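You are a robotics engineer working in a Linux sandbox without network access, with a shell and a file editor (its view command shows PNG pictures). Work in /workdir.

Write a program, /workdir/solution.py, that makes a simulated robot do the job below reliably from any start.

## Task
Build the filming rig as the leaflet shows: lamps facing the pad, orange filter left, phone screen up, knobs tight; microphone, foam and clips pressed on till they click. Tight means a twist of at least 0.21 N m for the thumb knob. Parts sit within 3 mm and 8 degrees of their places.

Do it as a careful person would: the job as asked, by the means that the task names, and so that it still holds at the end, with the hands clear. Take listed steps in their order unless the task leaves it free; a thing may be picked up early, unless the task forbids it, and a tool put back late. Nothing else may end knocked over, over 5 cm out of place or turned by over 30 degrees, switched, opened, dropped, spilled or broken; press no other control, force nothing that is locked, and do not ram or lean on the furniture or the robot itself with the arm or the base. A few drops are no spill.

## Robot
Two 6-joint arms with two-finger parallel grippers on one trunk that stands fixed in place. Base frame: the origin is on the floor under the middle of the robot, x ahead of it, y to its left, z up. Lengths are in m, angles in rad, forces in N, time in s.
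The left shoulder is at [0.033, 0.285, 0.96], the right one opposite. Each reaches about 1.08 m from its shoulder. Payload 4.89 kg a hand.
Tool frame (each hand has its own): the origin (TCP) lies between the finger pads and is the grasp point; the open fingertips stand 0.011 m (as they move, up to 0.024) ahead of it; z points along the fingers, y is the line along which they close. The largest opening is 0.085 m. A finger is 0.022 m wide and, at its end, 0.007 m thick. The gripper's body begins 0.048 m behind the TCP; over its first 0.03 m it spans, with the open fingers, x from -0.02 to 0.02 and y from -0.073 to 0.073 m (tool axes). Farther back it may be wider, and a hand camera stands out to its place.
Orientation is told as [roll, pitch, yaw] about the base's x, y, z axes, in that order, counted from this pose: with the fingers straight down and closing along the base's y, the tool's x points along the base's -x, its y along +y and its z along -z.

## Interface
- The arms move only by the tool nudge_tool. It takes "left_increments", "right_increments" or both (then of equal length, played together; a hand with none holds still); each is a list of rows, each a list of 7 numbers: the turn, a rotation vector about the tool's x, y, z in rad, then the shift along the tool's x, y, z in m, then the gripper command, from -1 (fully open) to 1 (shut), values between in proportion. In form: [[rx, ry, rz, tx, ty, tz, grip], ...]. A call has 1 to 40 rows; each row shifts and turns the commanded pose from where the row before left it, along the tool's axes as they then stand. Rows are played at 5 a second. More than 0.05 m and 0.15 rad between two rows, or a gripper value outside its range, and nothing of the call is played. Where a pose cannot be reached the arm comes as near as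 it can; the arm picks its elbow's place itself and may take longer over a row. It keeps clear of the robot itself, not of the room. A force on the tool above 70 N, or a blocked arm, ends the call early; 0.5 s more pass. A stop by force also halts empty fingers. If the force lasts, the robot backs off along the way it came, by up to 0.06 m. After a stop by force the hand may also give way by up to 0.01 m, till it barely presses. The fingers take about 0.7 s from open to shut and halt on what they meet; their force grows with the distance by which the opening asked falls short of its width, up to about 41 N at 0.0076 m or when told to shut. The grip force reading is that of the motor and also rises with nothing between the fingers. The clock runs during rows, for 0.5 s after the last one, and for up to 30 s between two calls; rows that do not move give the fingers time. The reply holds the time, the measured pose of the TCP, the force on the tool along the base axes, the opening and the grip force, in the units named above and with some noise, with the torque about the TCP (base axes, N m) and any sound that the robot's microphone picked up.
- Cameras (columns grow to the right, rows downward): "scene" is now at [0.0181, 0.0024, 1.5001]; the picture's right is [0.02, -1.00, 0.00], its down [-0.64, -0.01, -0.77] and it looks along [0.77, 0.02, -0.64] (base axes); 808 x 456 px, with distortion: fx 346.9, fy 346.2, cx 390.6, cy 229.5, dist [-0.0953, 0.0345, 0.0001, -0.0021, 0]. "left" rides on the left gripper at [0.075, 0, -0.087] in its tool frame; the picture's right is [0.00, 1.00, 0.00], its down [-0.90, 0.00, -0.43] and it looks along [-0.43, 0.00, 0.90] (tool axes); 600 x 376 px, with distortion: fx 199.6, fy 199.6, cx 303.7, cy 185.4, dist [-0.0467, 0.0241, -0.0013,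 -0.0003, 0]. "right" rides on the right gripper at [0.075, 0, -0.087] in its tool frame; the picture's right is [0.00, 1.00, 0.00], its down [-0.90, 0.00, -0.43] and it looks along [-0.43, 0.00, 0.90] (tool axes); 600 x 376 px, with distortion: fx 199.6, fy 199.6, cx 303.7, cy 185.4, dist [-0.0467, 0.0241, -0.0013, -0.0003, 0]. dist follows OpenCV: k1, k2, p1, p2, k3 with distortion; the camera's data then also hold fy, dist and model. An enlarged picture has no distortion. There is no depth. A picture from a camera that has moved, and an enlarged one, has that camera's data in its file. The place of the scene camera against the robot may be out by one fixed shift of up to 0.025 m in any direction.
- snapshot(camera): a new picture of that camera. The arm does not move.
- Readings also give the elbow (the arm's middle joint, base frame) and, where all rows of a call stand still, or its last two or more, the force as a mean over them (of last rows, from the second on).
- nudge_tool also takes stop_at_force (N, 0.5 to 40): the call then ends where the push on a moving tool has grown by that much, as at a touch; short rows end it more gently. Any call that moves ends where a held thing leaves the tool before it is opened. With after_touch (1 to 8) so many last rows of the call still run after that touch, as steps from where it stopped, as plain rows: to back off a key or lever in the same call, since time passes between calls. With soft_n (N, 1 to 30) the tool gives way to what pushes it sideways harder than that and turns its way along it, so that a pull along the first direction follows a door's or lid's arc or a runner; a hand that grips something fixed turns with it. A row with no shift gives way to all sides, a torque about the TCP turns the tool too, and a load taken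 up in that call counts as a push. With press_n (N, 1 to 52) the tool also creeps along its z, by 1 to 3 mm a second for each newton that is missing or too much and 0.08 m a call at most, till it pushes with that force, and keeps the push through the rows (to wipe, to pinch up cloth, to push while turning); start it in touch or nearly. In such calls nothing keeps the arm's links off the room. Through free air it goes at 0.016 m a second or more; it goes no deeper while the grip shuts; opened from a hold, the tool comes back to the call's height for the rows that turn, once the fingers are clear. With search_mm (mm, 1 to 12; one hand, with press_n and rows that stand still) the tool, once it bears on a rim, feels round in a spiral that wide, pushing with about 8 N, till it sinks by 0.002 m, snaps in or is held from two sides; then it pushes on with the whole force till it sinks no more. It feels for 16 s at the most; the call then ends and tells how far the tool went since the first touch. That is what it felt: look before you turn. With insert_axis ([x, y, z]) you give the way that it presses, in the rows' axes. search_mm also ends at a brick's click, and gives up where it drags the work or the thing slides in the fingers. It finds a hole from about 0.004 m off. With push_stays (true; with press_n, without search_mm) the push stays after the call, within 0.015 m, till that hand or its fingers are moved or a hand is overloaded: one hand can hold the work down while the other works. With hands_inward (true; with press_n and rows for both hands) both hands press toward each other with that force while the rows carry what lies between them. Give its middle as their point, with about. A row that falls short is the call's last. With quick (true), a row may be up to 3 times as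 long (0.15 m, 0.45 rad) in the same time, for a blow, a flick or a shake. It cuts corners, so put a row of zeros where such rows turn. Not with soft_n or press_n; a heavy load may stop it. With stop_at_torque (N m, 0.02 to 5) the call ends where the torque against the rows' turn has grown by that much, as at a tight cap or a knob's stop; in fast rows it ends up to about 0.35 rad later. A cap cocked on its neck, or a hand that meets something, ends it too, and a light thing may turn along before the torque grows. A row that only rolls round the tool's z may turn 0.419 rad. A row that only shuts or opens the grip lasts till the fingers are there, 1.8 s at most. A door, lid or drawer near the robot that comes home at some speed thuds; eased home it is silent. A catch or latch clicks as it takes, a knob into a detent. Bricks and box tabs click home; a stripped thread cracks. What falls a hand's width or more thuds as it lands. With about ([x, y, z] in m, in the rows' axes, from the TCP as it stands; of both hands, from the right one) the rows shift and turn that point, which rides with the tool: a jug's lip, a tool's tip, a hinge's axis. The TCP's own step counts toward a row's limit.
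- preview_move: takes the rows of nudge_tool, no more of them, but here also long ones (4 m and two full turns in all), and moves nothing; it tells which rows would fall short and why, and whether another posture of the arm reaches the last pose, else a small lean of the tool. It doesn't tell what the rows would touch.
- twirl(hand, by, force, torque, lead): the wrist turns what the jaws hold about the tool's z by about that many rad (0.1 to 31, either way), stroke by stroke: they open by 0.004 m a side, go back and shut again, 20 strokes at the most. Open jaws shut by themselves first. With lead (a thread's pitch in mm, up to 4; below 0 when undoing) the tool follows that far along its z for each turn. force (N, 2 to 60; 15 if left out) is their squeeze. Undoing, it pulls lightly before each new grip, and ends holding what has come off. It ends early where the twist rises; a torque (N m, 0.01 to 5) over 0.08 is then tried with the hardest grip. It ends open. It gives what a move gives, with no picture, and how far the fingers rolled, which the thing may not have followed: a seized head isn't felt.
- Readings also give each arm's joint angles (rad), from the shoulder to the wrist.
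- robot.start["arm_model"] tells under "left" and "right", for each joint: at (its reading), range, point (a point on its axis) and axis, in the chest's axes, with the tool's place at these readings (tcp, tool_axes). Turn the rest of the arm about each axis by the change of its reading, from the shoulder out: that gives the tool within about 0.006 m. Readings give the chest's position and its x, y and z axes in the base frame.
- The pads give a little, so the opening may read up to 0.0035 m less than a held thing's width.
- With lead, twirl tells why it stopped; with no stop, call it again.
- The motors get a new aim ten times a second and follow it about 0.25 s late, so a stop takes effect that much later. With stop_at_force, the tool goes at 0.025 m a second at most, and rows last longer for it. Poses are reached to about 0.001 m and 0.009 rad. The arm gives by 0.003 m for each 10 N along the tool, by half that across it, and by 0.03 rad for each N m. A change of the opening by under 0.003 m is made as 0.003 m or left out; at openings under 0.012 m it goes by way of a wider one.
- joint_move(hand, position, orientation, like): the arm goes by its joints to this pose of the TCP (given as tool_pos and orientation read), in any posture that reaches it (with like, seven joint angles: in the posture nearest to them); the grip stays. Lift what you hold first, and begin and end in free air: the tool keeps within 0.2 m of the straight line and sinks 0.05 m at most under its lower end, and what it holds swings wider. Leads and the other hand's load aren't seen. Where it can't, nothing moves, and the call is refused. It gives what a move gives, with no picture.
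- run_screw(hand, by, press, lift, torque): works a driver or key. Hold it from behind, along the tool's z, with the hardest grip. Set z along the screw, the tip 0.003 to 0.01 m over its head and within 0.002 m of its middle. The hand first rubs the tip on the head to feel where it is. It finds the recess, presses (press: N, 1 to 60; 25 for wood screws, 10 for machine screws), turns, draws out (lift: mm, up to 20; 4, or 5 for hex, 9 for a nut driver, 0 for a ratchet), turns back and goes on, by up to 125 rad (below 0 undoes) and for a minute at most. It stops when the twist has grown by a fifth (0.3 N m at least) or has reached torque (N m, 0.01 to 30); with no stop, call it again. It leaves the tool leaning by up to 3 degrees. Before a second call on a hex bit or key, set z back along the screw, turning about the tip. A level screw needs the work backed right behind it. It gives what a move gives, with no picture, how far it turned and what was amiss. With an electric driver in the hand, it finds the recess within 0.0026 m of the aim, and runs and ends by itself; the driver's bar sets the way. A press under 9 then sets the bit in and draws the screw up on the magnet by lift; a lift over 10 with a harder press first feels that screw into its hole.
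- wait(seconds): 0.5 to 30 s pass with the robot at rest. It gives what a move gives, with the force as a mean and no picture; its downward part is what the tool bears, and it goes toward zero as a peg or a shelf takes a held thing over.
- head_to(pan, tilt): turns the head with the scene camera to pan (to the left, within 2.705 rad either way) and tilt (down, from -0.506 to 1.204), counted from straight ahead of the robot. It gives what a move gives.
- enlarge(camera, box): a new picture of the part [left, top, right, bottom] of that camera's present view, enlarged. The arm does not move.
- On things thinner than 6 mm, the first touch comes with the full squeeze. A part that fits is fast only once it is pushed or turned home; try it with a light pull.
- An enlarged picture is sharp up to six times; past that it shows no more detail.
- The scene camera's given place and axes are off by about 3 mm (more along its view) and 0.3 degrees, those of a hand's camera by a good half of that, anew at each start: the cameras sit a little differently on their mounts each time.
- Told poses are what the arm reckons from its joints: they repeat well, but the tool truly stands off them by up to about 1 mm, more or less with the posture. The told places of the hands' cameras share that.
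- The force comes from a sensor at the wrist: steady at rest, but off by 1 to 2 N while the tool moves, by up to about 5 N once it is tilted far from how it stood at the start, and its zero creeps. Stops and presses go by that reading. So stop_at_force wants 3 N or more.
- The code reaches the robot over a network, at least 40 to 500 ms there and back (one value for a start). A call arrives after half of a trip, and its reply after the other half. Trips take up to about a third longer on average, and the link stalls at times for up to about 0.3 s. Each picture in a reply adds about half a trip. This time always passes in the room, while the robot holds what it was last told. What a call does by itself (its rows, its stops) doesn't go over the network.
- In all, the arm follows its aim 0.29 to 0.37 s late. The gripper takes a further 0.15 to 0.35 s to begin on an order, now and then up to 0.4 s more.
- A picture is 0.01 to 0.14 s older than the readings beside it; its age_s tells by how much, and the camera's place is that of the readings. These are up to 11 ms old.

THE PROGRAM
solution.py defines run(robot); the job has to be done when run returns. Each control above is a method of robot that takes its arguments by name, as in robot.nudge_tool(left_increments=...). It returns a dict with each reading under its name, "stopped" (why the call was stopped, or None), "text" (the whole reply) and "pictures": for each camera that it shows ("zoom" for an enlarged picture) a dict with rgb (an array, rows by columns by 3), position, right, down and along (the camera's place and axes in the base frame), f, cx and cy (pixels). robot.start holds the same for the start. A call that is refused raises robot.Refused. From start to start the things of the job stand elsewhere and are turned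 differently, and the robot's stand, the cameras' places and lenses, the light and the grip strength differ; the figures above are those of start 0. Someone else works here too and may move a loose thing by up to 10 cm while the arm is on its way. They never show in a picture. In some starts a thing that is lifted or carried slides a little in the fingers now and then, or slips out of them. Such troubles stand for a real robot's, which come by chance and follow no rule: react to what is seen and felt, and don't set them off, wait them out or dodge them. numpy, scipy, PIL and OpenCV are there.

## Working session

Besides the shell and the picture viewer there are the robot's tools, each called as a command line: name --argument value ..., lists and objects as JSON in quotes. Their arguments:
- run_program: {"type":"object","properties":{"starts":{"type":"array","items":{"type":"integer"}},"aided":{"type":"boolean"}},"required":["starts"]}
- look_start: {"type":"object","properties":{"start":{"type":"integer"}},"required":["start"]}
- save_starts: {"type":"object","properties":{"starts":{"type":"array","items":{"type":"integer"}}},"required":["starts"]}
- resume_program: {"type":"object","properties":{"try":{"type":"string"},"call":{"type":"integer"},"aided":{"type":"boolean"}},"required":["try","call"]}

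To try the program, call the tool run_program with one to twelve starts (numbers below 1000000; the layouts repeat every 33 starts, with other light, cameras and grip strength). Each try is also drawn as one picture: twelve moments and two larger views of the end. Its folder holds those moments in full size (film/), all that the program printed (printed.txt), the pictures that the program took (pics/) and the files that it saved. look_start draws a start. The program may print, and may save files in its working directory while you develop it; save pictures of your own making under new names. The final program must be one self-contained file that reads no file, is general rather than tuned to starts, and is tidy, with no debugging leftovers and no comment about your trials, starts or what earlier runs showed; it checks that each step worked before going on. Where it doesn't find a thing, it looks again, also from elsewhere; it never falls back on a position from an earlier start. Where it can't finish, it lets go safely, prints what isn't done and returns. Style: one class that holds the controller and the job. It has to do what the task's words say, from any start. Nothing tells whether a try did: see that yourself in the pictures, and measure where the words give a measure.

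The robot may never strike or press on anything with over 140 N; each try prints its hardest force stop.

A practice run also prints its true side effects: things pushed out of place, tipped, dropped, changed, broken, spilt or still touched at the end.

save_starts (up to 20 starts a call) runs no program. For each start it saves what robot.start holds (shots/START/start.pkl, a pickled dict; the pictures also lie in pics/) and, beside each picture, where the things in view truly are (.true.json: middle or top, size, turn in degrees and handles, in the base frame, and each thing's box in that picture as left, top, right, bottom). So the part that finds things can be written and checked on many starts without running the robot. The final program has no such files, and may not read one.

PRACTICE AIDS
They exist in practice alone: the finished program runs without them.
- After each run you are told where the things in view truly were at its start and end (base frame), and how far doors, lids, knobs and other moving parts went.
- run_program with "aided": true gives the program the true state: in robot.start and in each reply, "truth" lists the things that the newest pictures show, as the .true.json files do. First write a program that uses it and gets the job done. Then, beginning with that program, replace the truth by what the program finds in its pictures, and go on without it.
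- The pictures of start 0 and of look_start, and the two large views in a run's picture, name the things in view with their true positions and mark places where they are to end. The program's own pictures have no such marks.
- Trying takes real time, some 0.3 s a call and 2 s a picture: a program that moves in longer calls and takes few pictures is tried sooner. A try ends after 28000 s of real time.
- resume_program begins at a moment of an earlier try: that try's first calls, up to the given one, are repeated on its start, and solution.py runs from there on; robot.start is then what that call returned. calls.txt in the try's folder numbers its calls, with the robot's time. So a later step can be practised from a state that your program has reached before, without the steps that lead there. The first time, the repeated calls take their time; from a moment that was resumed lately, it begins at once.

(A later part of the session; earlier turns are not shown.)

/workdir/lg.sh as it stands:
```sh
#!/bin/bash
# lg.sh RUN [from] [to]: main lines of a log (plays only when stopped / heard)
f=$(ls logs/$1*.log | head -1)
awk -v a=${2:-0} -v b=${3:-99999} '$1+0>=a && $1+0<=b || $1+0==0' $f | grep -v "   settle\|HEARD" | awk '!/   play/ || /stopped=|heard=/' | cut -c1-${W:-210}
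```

```bash
cd /workdir && W=200 ./lg.sh 038_start180 0 75 | head -80; tail -30 runs/038_start180/printed.txt | cut -c1-220; ls runs/038_start180
```

```text
   0     0 ==== checkpoint base real 13 cpu 7 MB 187
   3    12   told [-0.33 -0.87  0.06] [ 0.01 -0.04  0.  ]
   3    12 calibrate right 0.91 [0.78 1.84 0.92]
   4    12   told [-0.43 -0.77  0.16] [ 0.01 -0.05  0.  ]
   6    16   told [-0.14 -0.97  0.29] [0.03 0.04 0.01]
   8    19   told [-0.53 -0.87  0.06] [ 0.03 -0.06 -0.  ]
  10    27   told [-0.36 -0.73  0.22] [ 0.02 -0.06 -0.01]
  12    31   told [-0.26 -0.86  0.15] [ 0.04 -0.04 -0.04]
  14    34   told [-0.41 -0.71  0.24] [ 0.02 -0.06 -0.02]
  16    38   told [ 0.11 -0.72  0.39] [ 0. -0.  0.]
  18    41   told [-0.34 -0.92  0.48] [ 0.09 -0.07  0.06]
  20    44   told [-0.24 -0.83  0.1 ] [ 0.01 -0.05 -0.06]
  23    55   told [-0.84 -0.4  -0.31] [0.06 0.01 0.05]
  23    55 calibrate left 0.87 [ 0.92 -1.49  0.01]
  24    55   told [-0.84 -0.3  -0.31] [0.06 0.   0.05]
  26    59   told [-0.72 -0.25 -0.2 ] [-0.02 -0.02  0.03]
  28    62   told [-0.7  -0.03 -0.48] [-0.   -0.04 -0.01]
  30    65   told [-0.87 -0.17 -0.25] [ 0.06 -0.04  0.04]
  32    68   told [-0.98 -0.44  0.05] [ 0.09  0.   -0.07]
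  34    76   told [-0.28 -0.63 -0.36] [0.03 0.04 0.03]
  36    86   told [-0.68 -0.46 -0.15] [ 0.08 -0.01 -0.03]
  38    90   told [-0.77 -0.49 -0.35] [ 0.03 -0.01 -0.03]
  38    90 base 0.91 d [-0.2 -0.1  0.1] r [-0.   0.   0.1] at [797. 136. 760.] up [0. 0. 1.] low 740.4
  38    90   recheck orange filter 0.71 0.35 d [ 1.3 -0.8 -0.2] r [0.3 0.1 0.4]
  38    90   recheck blue filter 0.84 0.47 d [ 1.2 -0.1 -0. ] r [ 0.   0.1 -0.6]
  38    90   recheck upright 0.95 0.56 d [ 1.6 -0.7 -0. ] r [-0.1  0.   0.4]
  38    90   recheck upright 0.93 0.58 d [ 1.6 -0.9 -0.1] r [ 0.  -0.1  0.1]
  38    90   recheck microphone 0.95 0.60 d [ 0.8 -0.6  0.1] r [0.3 0.3 0. ]
  38    90   shares [1.] [1.]
  38    90 stock bridge at [705. 538. 754.] up [ 0.  0. -1.] low 747.9 
  38    90   shares [0.81] [0.81]
  38    90 stock phone at [ 753. -247.  761.] up [ 0. -0.  1.] low 756.4 
  38    90   shares [0.89] [0.89]
  38    90 stock pad at [861. 456. 754.] up [0. 0. 1.] low 747.8 
  38    90   shares [0.76 0.39] [0.76 0.39]
  38    90 stock orange filter at [739. 432. 774.] up [ 0. -0.  1.] low 748.0 d [0. 0. 0.] r [0. 0. 0.]
  38    90   shares [1.05] [1.05]
  38    90 stock clip at [846. -78. 757.] up [-0. -0.  1.] low 747.9 
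  38    90   shares [0.91] [0.91]
  38    90 stock clip at [807. 330. 752.] up [-0.01 -0.11  0.99] low 739.3 
  38    90   shares [0.92] [0.92]
  38    90 stock foam at [678. -58. 765.] up [ 0. -0.  1.] low 748.0 
  38    90   shares [0.81] [0.81]
  38    90 stock battery at [635. 435. 767.] up [0. 0. 1.] low 747.9 
  38    90   shares [0.72] [0.72]
  38    90 stock battery at [761. -96. 767.] up [0. 0. 1.] low 748.2 
  38    90   shares [0.66] [0.66]
  38    90 stock lamp at [648. 325. 772.] up [-0. -0.  1.] low 747.9 
  38    90   shares [0.63] [0.63]
  38    90 stock lamp at [ 671. -128.  773.] up [-0. -0.  1.] low 748.1 
  38    90   shares [0.85] [0.85]
  38    90 stock knob at [734. 342. 757.] up [0. 0. 1.] low 748.0 
  38    90   shares [0.67] [0.67]
  38    90 stock knob at [762. -61. 758.] up [ 0.07 -0.04  1.  ] low 748.5 
  40   125   told [-0.79 -0.51  0.06] [ 0.12 -0.03  0.07]
  42   129   told [-0.7  -0.45 -0.26] [ 0.03 -0.   -0.04]
  42   129 inspect pad support 0.99 of [0.99 0.99 0.98 0.99] [0.9  0.9  0.67 0.9 ] d [-0.  -0.2 -0.2] r [0.1 0.  0. ] at [861. 455. 754.] up [ 0. -0.  1.] low 747.5
  42   129 PLAN pad 0.91 left True tilt [0.13 0.  ] w 58.20
  45   139   told [-0.64 -0.67 -0.45] [ 0.05 -0.03  0.06]
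  45   139 pick pad left gap 78.2 support 1.00 d [0.2 0.4 0.1] r [-0. -0. -0.]
  51   151   told [-0.66 -0.22 -0.25] [ 0.   -0.02 -0.07]
  51   151 hold [0.96 0.96] d [ 0.   0.1 -0. ] r [0.1 0.2 0.1] open 58.1 1 
  53   159   told [-0.36 -0.4  -0.15] [-0.04  0.01  0.01]
  55   161   told [-0.76 -0.4  -0.05] [-0.01  0.01 -0.02]
  55   161   peek spread 0.38
  55   161 host base 2 support 0.84 d [ 0.16  0.33 -0.07] r [-0.02  0.1   0.06] lean [0.1  0.02]
  57   164   told [-0.73 -0.45 -0.39] [ 0.01 -0.    0.02]
  57   164 hold [0.91 0.91] d [1.1 0.3 4.3] r [0.2 1.1 0.2] open 58.1 4 
  59   167   told [-0.53 -0.51 -0.17] [ 0.01  0.09 -0.04]
  61   169   told [-0.63 -0.58 -0.15] [-0.01 -0.06 -0.02]
  61   169   peek spread 0.39
  61   169 host base 2 support 0.24 d [-3.54 -0.31  0.24] r [ 0.03  0.02 -0.01] lean [ 0.11 -0.01]
  61   169 TROUBLE the rig is not where it was 
  61   169 ==== checkpoint pad real 238 cpu 52 MB 368
  64   180   told [-0.49 -0.71  0.37] [0.07 0.03 0.01]
  66   183   told [-0.29 -1.01  0.27] [ 0.09  0.   -0.  ]
  68   186   told [-0.06 -0.73 -0.16] [ 0.01 -0.02 -0.04]
  70   194   told [-0.39 -0.53  0.49] [ 0.04 -0.06 -0.03]
  72   197   told [-0.48 -0.76  0.53] [-0.   -0.07 -0.02]
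  74   201   told [-0.14 -0.6   0.19] [ 0.01 -0.03 -0.03]
The rig is built.
calls.txt
ck
film
film.png
ov
pics
printed.txt
solution.py
```

```bash
cd /workdir && sed -n 50,64p runs/038_start180/calls.txt | cut -c1-260; grep -n "" logs/* 2>/dev/null | head -0; cat lg.sh; ls runs/038_start180/ov | head -30
```

```text
50 150.8 s nudge_tool
51 150.9 s enlarge
52 159.3 s nudge_tool
53 159.4 s enlarge
54 161.4 s nudge_tool
55 161.6 s enlarge
56 163.8 s nudge_tool
57 164.0 s enlarge
58 167.2 s nudge_tool
59 167.3 s enlarge
60 169.4 s nudge_tool
61 169.5 s enlarge
62 175.7 s nudge_tool
63 179.9 s nudge_tool
64 180.0 s enlarge
#!/bin/bash
# lg.sh RUN [from] [to]: main lines of a log (plays only when stopped / heard)
f=$(ls logs/$1*.log | head -1)
awk -v a=${2:-0} -v b=${3:-99999} '$1+0>=a && $1+0<=b || $1+0==0' $f | grep -v "   settle\|HEARD" | awk '!/   play/ || /stopped=|heard=/' | cut -c1-${W:-210}
0038_base.pkl
0038_base0.jpg
0038_base1.jpg
0038_survey.pkl
0038_survey0.jpg
0038_survey1.jpg
0038_survey10.jpg
0038_survey11.jpg
0038_survey12.jpg
0038_survey13.jpg
0038_survey14.jpg
0038_survey2.jpg
0038_survey3.jpg
0038_survey4.jpg
0038_survey5.jpg
0038_survey6.jpg
0038_survey7.jpg
0038_survey8.jpg
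0038_survey9.jpg
0042_inspect.pkl
0042_inspect0.jpg
0042_inspect1.jpg
0045_pick.pkl
0045_pick0.jpg
0051_hold.pkl
0051_hold0.jpg
0055_host.pkl
0055_host0.jpg
0055_host1.jpg
0057_hold.pkl
```

```bash
cd /workdir && cat src/o_act.py
```

```text
    # ------------------------------------------------------------ taking and giving

    def widest_gap(self, hand, thing, tool, width, margins):
        """The widest opening that the surroundings allow for this grip."""
        gaps = np.minimum(width + 2 * MM * np.array(margins), FULL_OPEN)
        rooms = np.array([self.jaw_room(hand, thing, thing.pose, tool[None], gap)[0] for gap in gaps])
        return gaps[np.argmax(rooms >= min(rooms.max(), 2.5 * MM))]

    def pick(self, thing, move):
        """Takes the part by the planned grip and lifts it. A grip that fails is less liked from then on."""
        hand, shape, soft = move.hand, thing.shape, thing.kind.name == "foam"
        tool = thing.pose @ move.grip
        thing.misses.append((hand.name, tool))
        gap = self.widest_gap(hand, thing, tool, move.width, (10, 7, 5, 3.5))
        self.clear_way(hand)
        self.set_gap(hand, gap)
        self.travel(hand, tool @ pose(-APPROACH * Z))
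        view = self.shoot(hand, place(thing.pose, shape.middle), shape.radius + 0.005)
        T, support = refine(shape, thing.pose, [view], [0.002, 0.002, 0.0005, 0.01, 0.01, 0.02], self.others(thing))
        log("pick", thing.kind.name, hand.name, "gap %.1f" % (1000 * hand.gap), "support %.2f" % support, moved(thing.pose, T, shape)); show("pick", [view], [(shape, T)])  #D
        if support > 0.6 * thing.support and merit(shape, T, [view], support) > 0.25:
            thing.pose, tool = T, T @ move.grip
        elif self.veiled(thing, view.pose[None, :3, 3])[0] < 0.4:
            thing.hint = place(thing.pose, shape.middle)
            raise self.trouble("it is not where it was")
        hand.retreat = [tool @ pose(-APPROACH * Z)]
        self.settle(hand, hand.retreat[0], -tool[:3, 2], within=0.45 * MM)
        if not self.creep(hand, tool, 7, 0.004):
            raise self.trouble("the fingers met something on their way", look=False)
        for squeeze in (move.width + MM, move.width - 0.005, move.width - 0.005) if soft else [0]:
            self.set_gap(hand, squeeze)
        if not soft and not max(move.width - 0.007, 0.002) < self.opening(hand) < move.width + 0.002:
            self.set_gap(hand, gap)
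            raise self.trouble("the fingers did not close on it", look=False)
        hand.retreat = [shifted(hand.aim, way) for way in self.way_out(thing)]
        hand.load, hand.hold, hand.width, hand.views = thing, inv(move.grip), move.width, []
        if not self.play(hand, path([hand.aim] + hand.retreat, 0.005), stop_at_force=20):
            self.play(hand, line(hand.aim, tool, 0.003))
            self.release(hand)
            raise self.trouble("it is stuck", look=False)
        hand.retreat, thing.misses, thing.pressed = [], thing.misses[:-1], False
        self.measure_hold(hand)

    def note_hold(self, hand, view):
        """Keeps a picture of the held part, in the tool's frame."""
        hand.views.append(Record(**{**vars(view), "pose": hand.mount, "blockers": self.blockers(hand, np.eye(4), False)}))

    def measure_hold(self, hand):
        """Finds how the part sits in the hand, which is in free air. Tells whether it has stayed as it was.

        It may have slid and turned between the pads. If not, the earlier pictures with their other backgrounds count too.
        """
        self.check_grip(hand)
        shape, soft, gap = hand.load.shape, hand.load.kind.name == "foam", self.opening(hand)
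        if soft:
            across = hand.hold[1, :3]
            shape = make_shape([(shape.corners + np.outer(shape.corners @ across, across) * (gap / hand.width - 1), "red")])
        elif hand.load.kind.name == "clip":
            shape = blunted(shape)
        self.note_hold(hand, self.shoot(hand, place(hand.aim @ hand.hold, shape.middle), shape.radius + 0.012, past_load=False))
        newest, pads = hand.views[-1:], (tip_reach(gap) - 0.006) * Z

        def fitted(T, views, sigma):
            return refine(shape, T, views, sigma, pivot=place(inv(T), pads))

        steady = fitted(hand.hold, hand.views[-5:], [0.0012, 0.0005, 0.0012, 0.012, 0.02, 0.012])[0]
        T, support = steady, fitted(steady, newest, [1e-4] * 3 + [1e-3] * 3)[1]
        seen = [support]  #D
        for spread, enough in (([0.004, 0, 0.004, 0.03, 0.1, 0], 0.9), ([0.012, 0.001, 0.012, 0.15, 0.5, 0.15], 0.6)):
            if support < enough:
                fits = [fitted(guess, newest, [0.0015, 0.0005, 0.0015, 0.03, 0.04, 0.02])
                        for guess in (T, shifted(T, spread[2] * Z), *wander(shape, hand.hold, newest, pose(pads), spread))]
                T, support = max([(T, support + min(0.1, 0.4 * (1 - support)))] + fits,
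                                 key=lambda fit: fit[1] - 0.35 * np.linalg.norm(rotvec(fit[0][:3, :3] @ T[:3, :3].T)))
                seen += [fit[1] for fit in fits]  #D
        log("hold", np.array([support] + seen), moved(hand.hold, T, shape), "open %.1f" % (1000 * gap), len(hand.views), "" if T is steady else "SLID"); show("hold", newest, [(shape, T)])  #D
        if soft and support < 0.7:
            self.set_gap(hand, 0)
            self.check_grip(hand)
        stayed = T is steady and np.abs(place(T, shape.corners) - place(hand.hold, shape.corners)).max() < 3 * MM
        hand.hold, hand.views = T, hand.views if stayed else newest
        return stayed

    def check_grip(self, hand):
        """If the fingers have met, notes that the part is gone and has to be looked for around here."""
        if self.opening(hand) < 1.5 * MM:
            hand.load.pose, hand.load.hint, hand.load = None, place(hand.aim @ hand.hold, hand.load.shape.middle), None
            raise self.trouble("it slipped out of the fingers")

    def release(self, hand):
        """Lets go of the part where it is and draws the hand back."""
        thing, hand.load = hand.load, None
        thing.pose, hand.retreat = self.measured(hand) @ hand.hold, [hand.aim @ pose(-APPROACH * Z)]
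        self.set_gap(hand, self.widest_gap(hand, thing, hand.aim, max(self.opening(hand) + MM, hand.width), (7, 5, 3.5, 2)))
        self.draw_back(hand)

    def draw_back(self, hand):
        """Takes the hand back into free air the way it came."""
        stops, hand.retreat = hand.retreat, []
        if stops:
            self.play(hand, path([hand.aim] + stops, 0.004 if hand.load else 0.012))
            self.reckon(hand)

    def suits(self, hand, targets, ways):
        """Which of these poses of the held part the hand can reach, with room for itself, when shifted by each of the ways."""
        good = np.ones(len(targets), bool)
        for way in ways:
            tools = shifted(targets, way) @ inv(hand.hold)
            good &= (reach_room(hand.name, tools) > 0) & (tools[:, 2, 2] < -0.2)
            good[good] = self.clearance(hand, tools[good], hand_balls(hand.width), far=5 * MM) > 0
        return good

    def put_down(self, hand, target=None):
        """Sets the held part down in that pose or, if the hand can't, in the best other one."""
        thing, ways = hand.load, [0.5 * MM * Z, 0.015 * Z]
        if target is None or not self.suits(hand, target[None], ways)[0]:
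            options = self.parking(thing, thing.kind.stands) + [(T, cost + 3) for T, cost in self.parking(thing, thing.kind.ups)]
            targets = np.concatenate([T @ like_turns(thing.kind.turns) for T, _ in options])
            costs = np.repeat([cost for _, cost in options], thing.kind.turns) + (targets @ inv(hand.hold))[:, 2, 2]
            order = np.argsort(costs)
            batches = (batch[self.suits(hand, batch, ways)] for batch in np.array_split(targets[order], len(order) // 100 + 1))
            target = next((batch[0] for batch in batches if len(batch)), None)
        if target is None:
            T = hand.aim @ hand.hold
            target = resting(thing.shape, T[None, :3, :3], place(options[0][0], thing.shape.middle), MAT)[0]
        self.travel(hand, shifted(target, 0.015 * Z) @ inv(hand.hold))
        self.measure_hold(hand)
        tool = target @ inv(hand.hold)
        self.travel(hand, shifted(tool, 0.012 * Z))
        self.creep(hand, shifted(tool, -3 * MM * Z), 4, MM)
        log("PUT", offset(self, hand, target))  #D
        if thing.kind.name in FLAT and abs(target[2, 2]) < 0.95:
            self.let_down(hand)
        else:
            self.release(hand)

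    def let_down(self, hand):
        """Lets go of a flat part that leans on an edge. Where it can turn between the pads, the hand first guides it down."""
        thing, T = hand.load, self.measured(hand) @ hand.hold
        fall = rotvec(turn_onto(T[:3, 2] * np.sign(T[2, 2]), Z))
        if abs(unit(fall) @ hand.aim[:3, 1]) > 0.9:
            pads = np.array([(x * MM, 0, tip_reach(hand.width) - 4 * MM) for x in (-8, 0, 8)])
            pad = pads[np.abs(place(inv(hand.hold), pads) - thing.shape.middle)[:, 2].argmin()]
            rise = rotvec(turn_onto(hand.aim[:3, 2], -Z))
            poses = np.array([pose(place(tipped(thing.shape, T, k * fall) @ inv(hand.hold), pad),
                                   rot(k * rise) @ hand.aim[:3, :3]) for k in np.linspace(0, 0.85, 30)]) @ pose(-pad)
            free = (reach_room(hand.name, poses) > 0) & (self.clearance(hand, poses, hand_balls(hand.width + 0.01)) > 2 * MM)
            hand.load = None
            self.play(hand, poses[np.minimum.accumulate(free)], stop_at_force=15)
            log("LET DOWN", np.minimum.accumulate(free).sum(), self.reading(hand, "ft_force"), 1000 * self.opening(hand))  #D
            hand.load = thing
        self.release(hand)
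        thing.pose = tipped(thing.shape, T, fall)

    # ------------------------------------------------------------ fitting

    def relocate(self, thing, T):
        """Notes a new pose of a part, which what is built on it shares."""
        for other in self.things:
            if other.host is thing:
                self.relocate(other, T @ inv(thing.pose) @ other.pose)
        thing.pose = T

    def peek(self, hand, tool, host, point, radius):
        """Measures the host around that point from two places near that pose of the tool, past what the hand holds."""
        offsets = np.array(list(product(*[np.arange(-3, 4) * 0.018] * 2, (0.012, 0.03, 0.055))))
        poses = shifted(np.tile(tool, (len(offsets), 1, 1)), offsets)
        poses = poses[reach_room(hand.name, poses) > 0.002]
        poses = poses[self.clearance(hand, poses, self.outline(hand)) > 7 * MM]
        others, sigma = self.others(host), np.array([0.002, 0.002, 0.001, 0.006, 0.006, 0.01])
        if len(poses) > 1:
            gains = np.array([insight(host.shape, host.pose, self.imagine(hand, T, point, radius), others, point) for T in poses])
            spreads = np.linalg.inv(gains[:, None] + gains + np.diag(sigma ** -2.0))[..., [0, 1, 2], [0, 1, 2]] @ [1, 1, 0.3]
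            away = np.linalg.norm(poses[:, :3, 3] - tool[:3, 3], axis=1)
            costs = np.log(spreads) + 3 * (away[:, None] + away) + 9 * np.eye(len(poses))
            views = []
            for T in poses[list(np.unravel_index(costs.argmin(), costs.shape))]:
                self.travel(hand, T)
                views.append(self.shoot(hand, point, radius))
                if hand.load:
                    self.note_hold(hand, views[-1])
            log("  peek spread %.2f" % (1000 * np.sqrt(spreads.flat[costs.argmin()])))  #D
        else:
            views = self.look_around(hand, point, radius + 0.02, 0.22, 2, 0.3)
        T, support = refine(host.shape, host.pose, views, sigma, others, pivot=place(inv(host.pose), point))
        log("host", host.kind.name, len(views), "support %.2f" % support, "d", 1000 * (place(T @ inv(host.pose), point) - point), "r", np.degrees(rotvec(T[:3, :3] @ host.pose[:3, :3].T)), "lean", np.degrees(T[:2, 2])); show("host", views, [(host.shape, T)], others)  #D
        if support < 0.55:
            raise self.trouble("the rig is not where it was")
        self.relocate(host, T)

    def seat(self, spot):
        """Where the part of that place is to end, and the way from there to where it is free."""
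        host = spot.host.part.pose
        T = host @ spot.at
        if spot.posts:
            left, right = (place(post.part.pose, 0.1505 * Z) for post in spot.posts)
            T = pose((left + right) / 2, turn_onto(T[:3, 0], (right - left) * [1, 1, 0]) @ T[:3, :3])
        return T, host[:3, :3] @ spot.way

    def goal(self, spot):
        """Where the part of that place is let go, and the way from there to where it is free."""
        seat, way = self.seat(spot)
        return shifted(seat, spot.drop), way - spot.drop

    def best_like(self, hand, spot, like):
        """Of the part's like turns in its seat, the one nearest to the given one that suits the way it is held."""
        (seat, way), likes = self.seat(spot), like_turns(hand.load.kind.turns)
        likes = likes[self.suits(hand, seat @ likes, [unit(way) * 1.5 * MM + spot.drop, way, way + HOVER * Z])]
        if not len(likes):
            self.put_down(hand)
            raise self.trouble("it has to be gripped anew", look=False)
        return likes[np.abs(likes - like).sum((1, 2)).argmin()]

    def find_seat(self, hand, spot, like, hold):
        """Measures what a part is to sit on, with the tool turned as it is when it brings the part in that hold."""
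        (seat, way), shape = self.seat(spot), self.kinds[spot.kind].shape
        T = shifted(seat @ like, way + HOVER * Z)
        radius = 0.05 if spot.posts else max(0.05, shape.high[:2].max() + 0.02)
        marks = [(post.part, place(post.part.pose, 0.16 * Z)) for post in spot.posts]
        for mark, point in marks or [(spot.host.part, seat[:3, 3] + way[2] * Z)]:
            self.peek(hand, shifted(T, (point - place(T, shape.middle)) * [1, 1, 0]) @ inv(hold), mark, point, radius)

    def line_up(self, hand, spot, like, aside, peeking):
        """Measures the held part, and the seat if peeking, and brings the part exactly before its seat, or that far aside.

        Gives the pose that it is to reach.
        """
        for _ in range(3):
            like = self.best_like(hand, spot, like)
            if peeking:
                self.find_seat(hand, spot, like, hand.hold)
            seat, way = self.seat(spot)
            target = shifted(seat @ like, spot.host.part.pose[:3, :3] @ aside)
            self.travel(hand, shifted(target, way + HOVER * Z) @ inv(hand.hold))
            if self.measure_hold(hand):
                break
        target = target @ inv(like) @ self.best_like(hand, spot, like)
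        goal = shifted(target, way + HOVER * Z) @ inv(hand.hold)
        if np.abs(goal - hand.aim).max() > 0.03:
            self.travel(hand, goal)
        self.settle(hand, goal, Z, hand.hold[:3, 3])
        return target

    def slide_in(self, hand, spot, target):
        """Moves the held part into its seat, and feels around for it if it is stopped at the mouth. Tells whether it got in."""
        way, tool, lamp, clicks = self.seat(spot)[1], target @ inv(hand.hold), spot.kind == "lamp", self.clicks
< truncated lines 248-350 >
...r[1]), 14) - 5 * pair[1][0][2, 2] + 0.01 * len(pair[1]))
        if len(arc) < 5:
            raise self.trouble("the hand has no room to turn it")
        log("stroke", hand.name, len(arc), np.degrees(angle(arc[0][:3, 2], -Z)))  #D
        self.clear_way(hand)
        self.set_gap(hand, KNOB_GAP)
        self.travel(hand, pose(place(knob.pose, KNOB_RIM)) @ arc[0] @ pose(-APPROACH * Z))
        turned, seen, snug, drift = 0.0, -np.inf, False, None
        while turned < 3 * THREAD:
            if turned > seen + 6:
                view, seen = self.shoot(hand, place(knob.pose, knob.shape.middle), 0.025), turned
                T, support = refine(knob.shape, knob.pose, [view], [0.001, 0.001, 0.002, 0.005, 0.005, 1e-4], self.others(knob))
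                log("knob", "turned %.1f support %.2f" % (turned, support), moved(knob.pose, T, knob.shape), 1000 * T[:3, 3]); show("knob", [view], [(knob.shape, T)])  #D
                if support < 0.5:
                    raise self.trouble("it is not on its stud")
                knob.pose = T
            poses, done = pose(place(knob.pose, KNOB_RIM)) @ arc, 0
            hand.retreat = [poses[0] @ pose(-APPROACH * Z)]
            self.settle(hand, poses[0], -poses[0][:3, 2], within=0.6 * MM)
            drift = self.drift(hand, knob, poses) if drift is None else drift
            idle = self.twist(hand, knob) + drift
            self.set_gap(hand, 0)
            if not snug:
                pieces = np.array_split(poses[1:], min(1 + int(np.ptp(drift) / 0.06), len(arc) // 3))
                snug = not all(self.play(hand, piece, stop_at_torque=0.12) for piece in pieces)
                done = np.abs(poses - hand.aim).max((1, 2)).argmin()
            twists = [0.0]
            while snug and done < len(arc) - 1 and min(twists[-2:]) < TIGHT and twists[-1] < 1.3 * TIGHT and len(twists) < 40:
                step = np.clip(TIGHT - twists[-1], 0.02, 0.08)
                axis = pose(knob.pose[:3, 3])
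                self.play(hand, [axis @ pose(turn=rot(-step * Z)) @ inv(axis) @ hand.aim], 3)
                done += step / STROKE_STEP
                twists.append(self.twist(hand, knob) - idle[int(done)])
                snug = len(twists) < 6 or max(twists) > 0.09
            log("  stroke", "done %.1f" % done, snug, np.array(twists), "open %.1f" % (1000 * self.opening(hand)))  #D
            hand.retreat, borne = [hand.aim @ pose(-APPROACH * Z)], self.twist(hand, knob)
            self.set_gap(hand, KNOB_GAP)
            log("  borne", borne - self.twist(hand, knob), "turned", turned + done * STROKE_STEP)  #D
            if twists[-1] >= TIGHT and borne - self.twist(hand, knob) > 0.85 * TIGHT:
                return self.draw_back(hand)
            turned += done * STROKE_STEP
            knob.pose = shifted(knob.pose, -done * STROKE_STEP * LEAD * Z * (not snug))
            self.play(hand, poses[int(done):0:-1], 1)
        raise self.trouble("it does not get tight")

    def misfit(self, spot, thing, T):
        """How far a part at that pose is shifted and turned from its seat."""
        seat, middle = self.seat(spot)[0], thing.shape.middle * Z
        turn = np.linalg.norm(rotvec((inv(seat @ like_turns(thing.kind.turns)) @ T)[:, :3, :3]), axis=1).min()
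        shift = place(T, middle) - place(seat, middle)
        shift[2] -= np.clip(shift[2], -THREAD * LEAD, 0) * (spot.kind == "knob")
        return shift, angle(T[:3, 2], seat[:3, 2]) if thing.kind.turns == ROUND else turn

    def in_seat(self, thing, spot, views, within):
        """Whether the views show the part that near to its seat; None if it is hidden. A lamp may have slid along its shoe."""
        (seat, way), shape, others = self.seat(spot), thing.shape, self.others(thing)
        seats = seat @ like_turns(thing.kind.turns)
        guesses = seats[np.abs(seats - thing.pose).sum((1, 2)).argmin()], thing.pose
        T, support = max((refine(shape, guess, views, [min(0.4 * within, 0.002)] * 2 + [0.002] + [0.02] * 3, others)
                          for guess in guesses), key=lambda fit: fit[1])
        shift, turn = self.misfit(spot, thing, T)
        log("RESULT", spot.name, len(views), "%.2f" % support, 1000 * shift, "%.1f deg" % np.degrees(turn)); show("result", views, [(shape, T)], others)  #D
        if support < 0.58:
            return None if sum(len(visible_edges(shape, T, view, others)) for view in views) < 40 else False
        self.relocate(thing, T)
        shift -= np.clip(shift @ unit(way), 0, 0.01) * unit(way) * (spot.kind == "lamp")
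        return np.linalg.norm(shift) < within and turn < 40 * within and shape.radius * angle(T[:3, 2], seat[:3, 2]) < 2 * within

    def slid_out(self, spot):
        """Whether the part of that place is a lamp that has left the end of its shoe."""
        out = self.misfit(spot, spot.part, spot.part.pose)[0] @ unit(self.seat(spot)[1])
        return spot.kind == "lamp" and out > (4 * MM if spot.part.pressed else 1.8 * MM)

    def confirm(self, thing, spot, views, within):
        """Whether the part sits in its place, as far as can be seen; if the views leave a doubt, it is looked at closely."""
        if self.in_seat(thing, spot, views, within):
            return True
        host, point, radius = spot.host.part, place(thing.pose, thing.shape.middle), thing.shape.radius
        views = self.look_around(self.nearest_hand(point), point, radius + 0.03, max(0.19, 2 * radius), 3, thing=thing)
        T, support = refine(host.shape, host.pose, views, [0.002, 0.002, 0.001, 0.006, 0.006, 0.01], self.others(host))
        if support > 0.55:
            self.relocate(host, T)
        return self.in_seat(thing, spot, views, within) in (True, None)

    def click_in(self, hand, spot):
        """Presses the held part home. Nothing guides a clip along the bridge, so it is also tried a little to each side."""
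        clicks, above, along = self.clicks, shifted(hand.aim, 3 * MM * Z), spot.host.part.pose[:3, 0]
        self.set_gap(hand, 0)
        self.push(hand, 24)
        for aside in (2.2, -2.2, 4.4, -4.4, 0) if spot.kind == "clip" else ():
            if self.clicks == clicks:
                start = shifted(above, aside * MM * along)
                self.play(hand, path([hand.aim, shifted(hand.aim, (above - hand.aim)[2, 3] * Z), start], 0.003), stop_at_force=10)
                self.creep(hand, shifted(start, -0.01 * Z), 6, 1.3 * MM)
                log("CLIP ASIDE", aside, self.clicks - clicks)  #D
                self.push(hand, 24)

    def fit(self, hand, spot, like):
        """Puts the held part into its place."""
        thing, clicks = hand.load, self.clicks
        self.insert(hand, spot, like)
        if spot.kind in CLICKING and self.clicks == clicks:
            self.click_in(hand, spot)
        self.release(hand)
        self.secure(hand, thing, spot, clicks)

    def secure(self, hand, thing, spot, clicks):
        """Presses a part that stands in its seat till there is one more click, if it is to click, and checks how it sits."""
        if spot.kind in CLICKING and not thing.pressed:
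            for force in (28, 34, 40):
                if self.clicks == clicks:
                    self.press_home(thing, spot, force)
            if self.clicks == clicks:
                raise self.trouble("it gives no click", look=False)
            thing.pose[:3, 3], thing.pressed = self.seat(spot)[0][:3, 3], True
        point = place(thing.pose, thing.shape.middle)
        in_sight = angle(point - (hand.aim @ hand.mount)[:3, 3], hand.aim[:3, 2]) < 0.7
        if not self.confirm(thing, spot, [self.shoot(hand, point, thing.shape.radius + 0.02)] if in_sight else [], leeway(thing)):
            raise self.trouble("it does not sit in its place", look=False)
        thing.host, spot.part = spot.host.part, thing
        spot.fast = spot.kind != "knob" and not self.slid_out(spot)

    def fasten(self, spot):
        """Tightens a knob that is on its stud, or pushes a lamp back to the end of its shoe."""
        if spot.kind == "knob":
            self.tighten(spot.part)
        else:
            self.press_home(spot.part, spot, 7)
        spot.fast = spot.part.pressed = True

    # ------------------------------------------------------------ the job

    def holder(self, thing):
        return next((hand for hand in self.hands.values() if hand.load is thing), None)

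    def choose(self, spots):
        """The next of these places to fill, with the part for it; mishaps step through the other choices."""
        things = [thing for thing in self.loose() if thing.kind.name in [spot.kind for spot in spots]]
        costs = {}
        for (i, thing), (j, spot) in product(enumerate(things), enumerate(spots)):
            if thing.kind.name == spot.kind and thing.pose is not None:
                seat, way = self.goal(spot)
                there = self.holder(thing).aim if self.holder(thing) else thing.pose
                distance = np.linalg.norm(seat[:3, 3] - there[:3, 3])
                begun = self.holder(thing) or distance < 0.01
                costs[i, j] = distance + (-9 if begun else min(self.plan(thing, [(seat, 0)], way)[0], 3))
        if not costs:
            raise self.trouble("its part can't be found")
        order = sorted(costs, key=lambda pair: 1.01 * costs[pair] + costs.get((1 - pair[0], 1 - pair[1]), 0) * (costs[pair] > 0))
        i, j = order[self.mishaps // 2 % len(order) * (costs[order[0]] > 0)]
        return things[i], spots[j]

    def set_aside(self, thing):
        """Moves a loose part that is in the way to free ground."""
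        self.inspect(thing)
        up = max(all_ups(thing.kind), key=lambda way: thing.pose[2, :3] @ way)
        options = [option for option in self.parking(thing, [up]) if np.linalg.norm((option[0] - thing.pose)[:3, 3]) > 0.06]
        move = self.plan(thing, options, LIFT * Z)[1]
        if move is None:
            raise self.trouble("another part is in the way")
        self.pick(thing, move)
        self.put_down(move.hand, move.target)

    def neighbours(self, thing, T, within):
        """The other loose parts that come that near to a part at that pose, the nearest first."""
        points = place(T, np.vstack([thing.shape.edge, thing.shape.skin]))
        gaps = [(gap_to(other.shape, other.pose, points, 0.0).min(), other) for other in self.loose()
                if other is not thing and other.pose is not None and not self.holder(other)]
        return [other for gap, other in sorted(gaps, key=lambda pair: pair[0]) if gap < within]

    def bring(self, thing, spot):
        """Takes a part to its place, by way of regrips where it needs them."""
        for hand in self.hands.values():
            if hand.load is thing:
                self.measure_hold(hand)
                return self.fit(hand, spot, np.eye(4))
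            if hand.load:
                self.put_down(hand)
        for _ in range(6):
            self.inspect(thing)
            (seat, way), (shift, turn) = self.goal(spot), self.misfit(spot, thing, thing.pose)
            near = np.linalg.norm(shift) < leeway(thing) + 3 * MM * (spot.kind in ("microphone", "foam"))
            if near and turn < 40 * leeway(thing) and self.mishaps % 3 < 2:
                return self.secure(self.nearest_hand(seat[:3, 3]), thing, spot, self.clicks)
            crowd = self.neighbours(thing, seat, 4 * MM)
            cost, move = self.plan(thing, [(seat, 0)], way)
            if cost > 2 and not crowd:
                cost, move = self.plan(thing, [(seat, 0)], way, self.parking(thing, thing.kind.stands))
            if move is None and spot.kind in FLAT and thing.pose[2, 2] < 0.8:
                move = self.plan_turning(thing, seat, way)
            if move is None or crowd:
                crowd += self.neighbours(thing, thing.pose, 0.04) + self.neighbours(thing, seat, 0.04)
                if not crowd:
                    raise self.trouble("no grip serves", look=False)
                self.set_aside(crowd[0])
                continue
            log("PLAN", spot.name, "%.2f" % cost, move.hand.name, move.last, "tilt", np.degrees([angle((T @ move.grip)[:3, 2], -Z) for T in (thing.pose, move.target)]), "w", 1000 * move.width)  #D
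            if move.last and spot.kind in LOFTY:
                self.find_seat(move.hand, spot, inv(seat) @ move.target, inv(move.grip))
            self.pick(thing, move)
            if move.last:
                return self.fit(move.hand, spot, inv(seat) @ move.target)
            self.put_down(move.hand, move.target)
        raise self.trouble("it can't be stood up")

    def next_step(self):
        """The first step of the leaflet that is not done; empty if all are."""
        return next((step for step in self.steps if not all(spot.fast for spot in step)), [])

    def advance(self):
        """Takes the job one part further. Tells whether the rig is built and checked."""
        for hand in self.hands.values():
            self.draw_back(hand)
        if self.stale:
            self.take_stock()
        step = self.next_step()
        slack = [spot for spot in step if spot.part and not spot.fast]
        if not step:
            self.check_rig()
            self.stale = bool(self.loose())
            return not self.next_step()
        if slack:
            self.fasten(slack[0])
        else:
            self.bring(*self.choose([spot for spot in step if spot.part is None]))
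        return False

    def build(self):
        """Works through the leaflet as far as it gets, takes the hands away and tells what is left undone.

        Whatever goes wrong, a refused call too, is a mishap, after which the job goes on from what is known or seen anew.
        """
        built, reason = False, "the parts do not stay in their places"
        for _ in range(60):
            if checkpoint(self, (self.next_step() or [Record(kind="end")])[0].kind): raise SystemExit  #D
            try:
                built, self.mishaps = self.advance(), 0
            except Exception as error:
                log("TROUBLE", error, "" if type(error) is RuntimeError else traceback.format_exc())  #D
                self.mishaps, reason = self.mishaps + 1, str(error)
                self.stale |= type(error) is not RuntimeError or self.mishaps % 3 == 0
            if built or self.mishaps == 9:
                break
        for hand in self.hands.values():
            try:
                self.draw_back(hand)
                if hand.load:
                    self.put_down(hand)
                self.follow(hand, PARKED[hand.name])
            except Exception as error:
                print(f"The {hand.name} hand stays where it is, as {error}.")
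        undone = [spot.name for step in self.steps for spot in step if not spot.fast] or ["the last check"]
        print("The rig is built." if built else f"Not done, as {reason}: {', '.join(undone)}.")


def run(robot):
    RigBuilder(robot).build()
```

```bash
cd /workdir && f=$(ls logs/038_start180*.log | head -1); awk '$1+0>=50 && $1+0<=62' $f | cut -c1-230; export OMP_NUM_THREADS=1 PYTHONPATH=.:$PYTHONPATH; cat tmp/he.py
```

```text
  50   151    play left 9 {'stop_at_force': 20} miss [ 0.   0.2 -0.1] [ 0.1 -0.1  0.2] F [ 0.5 -0.7  0. ] open 58.1 
  51   151   told [-0.66 -0.22 -0.25] [ 0.   -0.02 -0.07]
  51   151 hold [0.96 0.96] d [ 0.   0.1 -0. ] r [0.1 0.2 0.1] open 58.1 1 
  52   159    play left 29 {} miss [ 0.2  0.1 -0.4] [-0.1 -0.1 -0.1] F [ 0.5  0.1 -0.5] open 58.1 
  53   159   told [-0.36 -0.4  -0.15] [-0.04  0.01  0.01]
  54   161    play left 5 {} miss [-0.3  0.5 -0.2] [-0.1 -0.1 -0.1] F [ 0.4 -0.4 -0.5] open 58.1 
  55   161   told [-0.76 -0.4  -0.05] [-0.01  0.01 -0.02]
  55   161   peek spread 0.38
  55   161 host base 2 support 0.84 d [ 0.16  0.33 -0.07] r [-0.02  0.1   0.06] lean [0.1  0.02]
  56   164    play left 5 {} miss [0.5 0.8 1.9] [ 0.5 -0.2 -0.2] F [1.4 2.1 5.2] open 58.1 
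  57   164   told [-0.73 -0.45 -0.39] [ 0.01 -0.    0.02]
  57   164 hold [0.91 0.91] d [1.1 0.3 4.3] r [0.2 1.1 0.2] open 58.1 4 
  58   167    play left 5 {} miss [ 5.  -8.6  5.8] [-1.4 -1.7 -0.6] F [ 14.2 -22.9   9.3] open 58.1 
  59   167   told [-0.53 -0.51 -0.17] [ 0.01  0.09 -0.04]
  60   169    play left 5 {} miss [-5.1  8.9 -6.1] [1.7 1.9 0.4] F [-1.9  0.5  4.8] open 58.5 
  61   169   told [-0.63 -0.58 -0.15] [-0.01 -0.06 -0.02]
  61   169   peek spread 0.39
  61   169 host base 2 support 0.24 d [-3.54 -0.31  0.24] r [ 0.03  0.02 -0.01] lean [ 0.11 -0.01]
  61   169 TROUBLE the rig is not where it was 
  61   169 ==== checkpoint pad real 238 cpu 52 MB 368
  62   176    play left 25 {} miss [-2.2  0.3 -5.2] [-0.4 -0.3  0.4] F [ 0.6 -0.5 -0.3] open 58.5 
import sys; sys.path.insert(0,'/workdir/tmp')
from hs import *
ims=[]
for a in sys.argv[1:]:
    run,n=a.split('@'); r,v,sh,A,B=get(run[:3]+'_start'+run[3:],int(n))
    im=tile(v,sh,[A,B],1.8,(640,560)); cv2.putText(im,a,(3,14),0,.5,(0,0,0),2); ims.append(im)
cv2.imwrite('/workdir/tmp/m.png',np.vstack([np.hstack(ims[k:k+2]) for k in range(0,len(ims),2)]))
```

```bash
cd /workdir && ls runs/038_start180/ov | sed -n 28,45p; cat mont.py | head -20; ls runs/038_start180/film runs/038_start180/pics | head -50
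```

```text
0055_host0.jpg
0055_host1.jpg
0057_hold.pkl
0057_hold0.jpg
0061_host.pkl
0061_host0.jpg
0061_host1.jpg
0097_base.pkl
0097_base0.jpg
0097_base1.jpg
0097_survey.pkl
0097_survey0.jpg
0097_survey1.jpg
0097_survey10.jpg
0097_survey11.jpg
0097_survey12.jpg
0097_survey13.jpg
0097_survey14.jpg
import sys, cv2, numpy as np
def mont(files, cols, out, scale=1.0, label=True):
    ims=[cv2.imread(f) if isinstance(f,str) else f for f in files]
    h=max(i.shape[0] for i in ims); w=max(i.shape[1] for i in ims)
    rows=(len(ims)+cols-1)//cols
    M=np.zeros((rows*h,cols*w,3),np.uint8)
    for k,i in enumerate(ims):
        i=i.copy()
        if label and isinstance(files[k],str):
            t='/'.join(files[k].split('/')[-3::2])
            cv2.putText(i,t,(4,16),0,0.5,(0,0,0),3);cv2.putText(i,t,(4,16),0,0.5,(0,255,255),1)
        M[(k//cols)*h:(k//cols)*h+i.shape[0],(k%cols)*w:(k%cols)*w+i.shape[1]]=i
    if scale!=1: M=cv2.resize(M,None,fx=scale,fy=scale,interpolation=cv2.INTER_AREA if scale<1 else cv2.INTER_CUBIC)
    cv2.imwrite(out,M)
if __name__=='__main__':
    mont(sys.argv[4:],int(sys.argv[2]),sys.argv[1],float(sys.argv[3]))
runs/038_start180/film:
00_0s.png
01_52s.png
02_148s.png
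03_220s.png
04_314s.png
05_502s.png
06_700s.png
07_1072s.png
08_1261s.png
09_1478s.png
10_1822s.png
11_2032s.png

runs/038_start180/pics:
000_left.json
000_left.png
000_right.json
000_right.png
000_scene.json
000_scene.png
004_zoom.json
004_zoom.png
005_zoom.json
005_zoom.png
008_zoom.json
008_zoom.png
010_zoom.json
010_zoom.png
013_zoom.json
013_zoom.png
015_zoom.json
015_zoom.png
018_zoom.json
018_zoom.png
020_zoom.json
020_zoom.png
023_zoom.json
023_zoom.png
025_zoom.json
025_zoom.png
029_zoom.json
029_zoom.png
030_zoom.json
030_zoom.png
033_zoom.json
033_zoom.png
035_zoom.json
035_zoom.png
038_zoom.json
```

```bash
cd /workdir && o=runs/038_start180/ov; python mont.py tmp/m.png 3 0.7 $o/0051_hold0.jpg $o/0055_host0.jpg $o/0055_host1.jpg $o/0057_hold0.jpg $o/0061_host0.jpg $o/0061_host1.jpg
```

```text
(no output)
```

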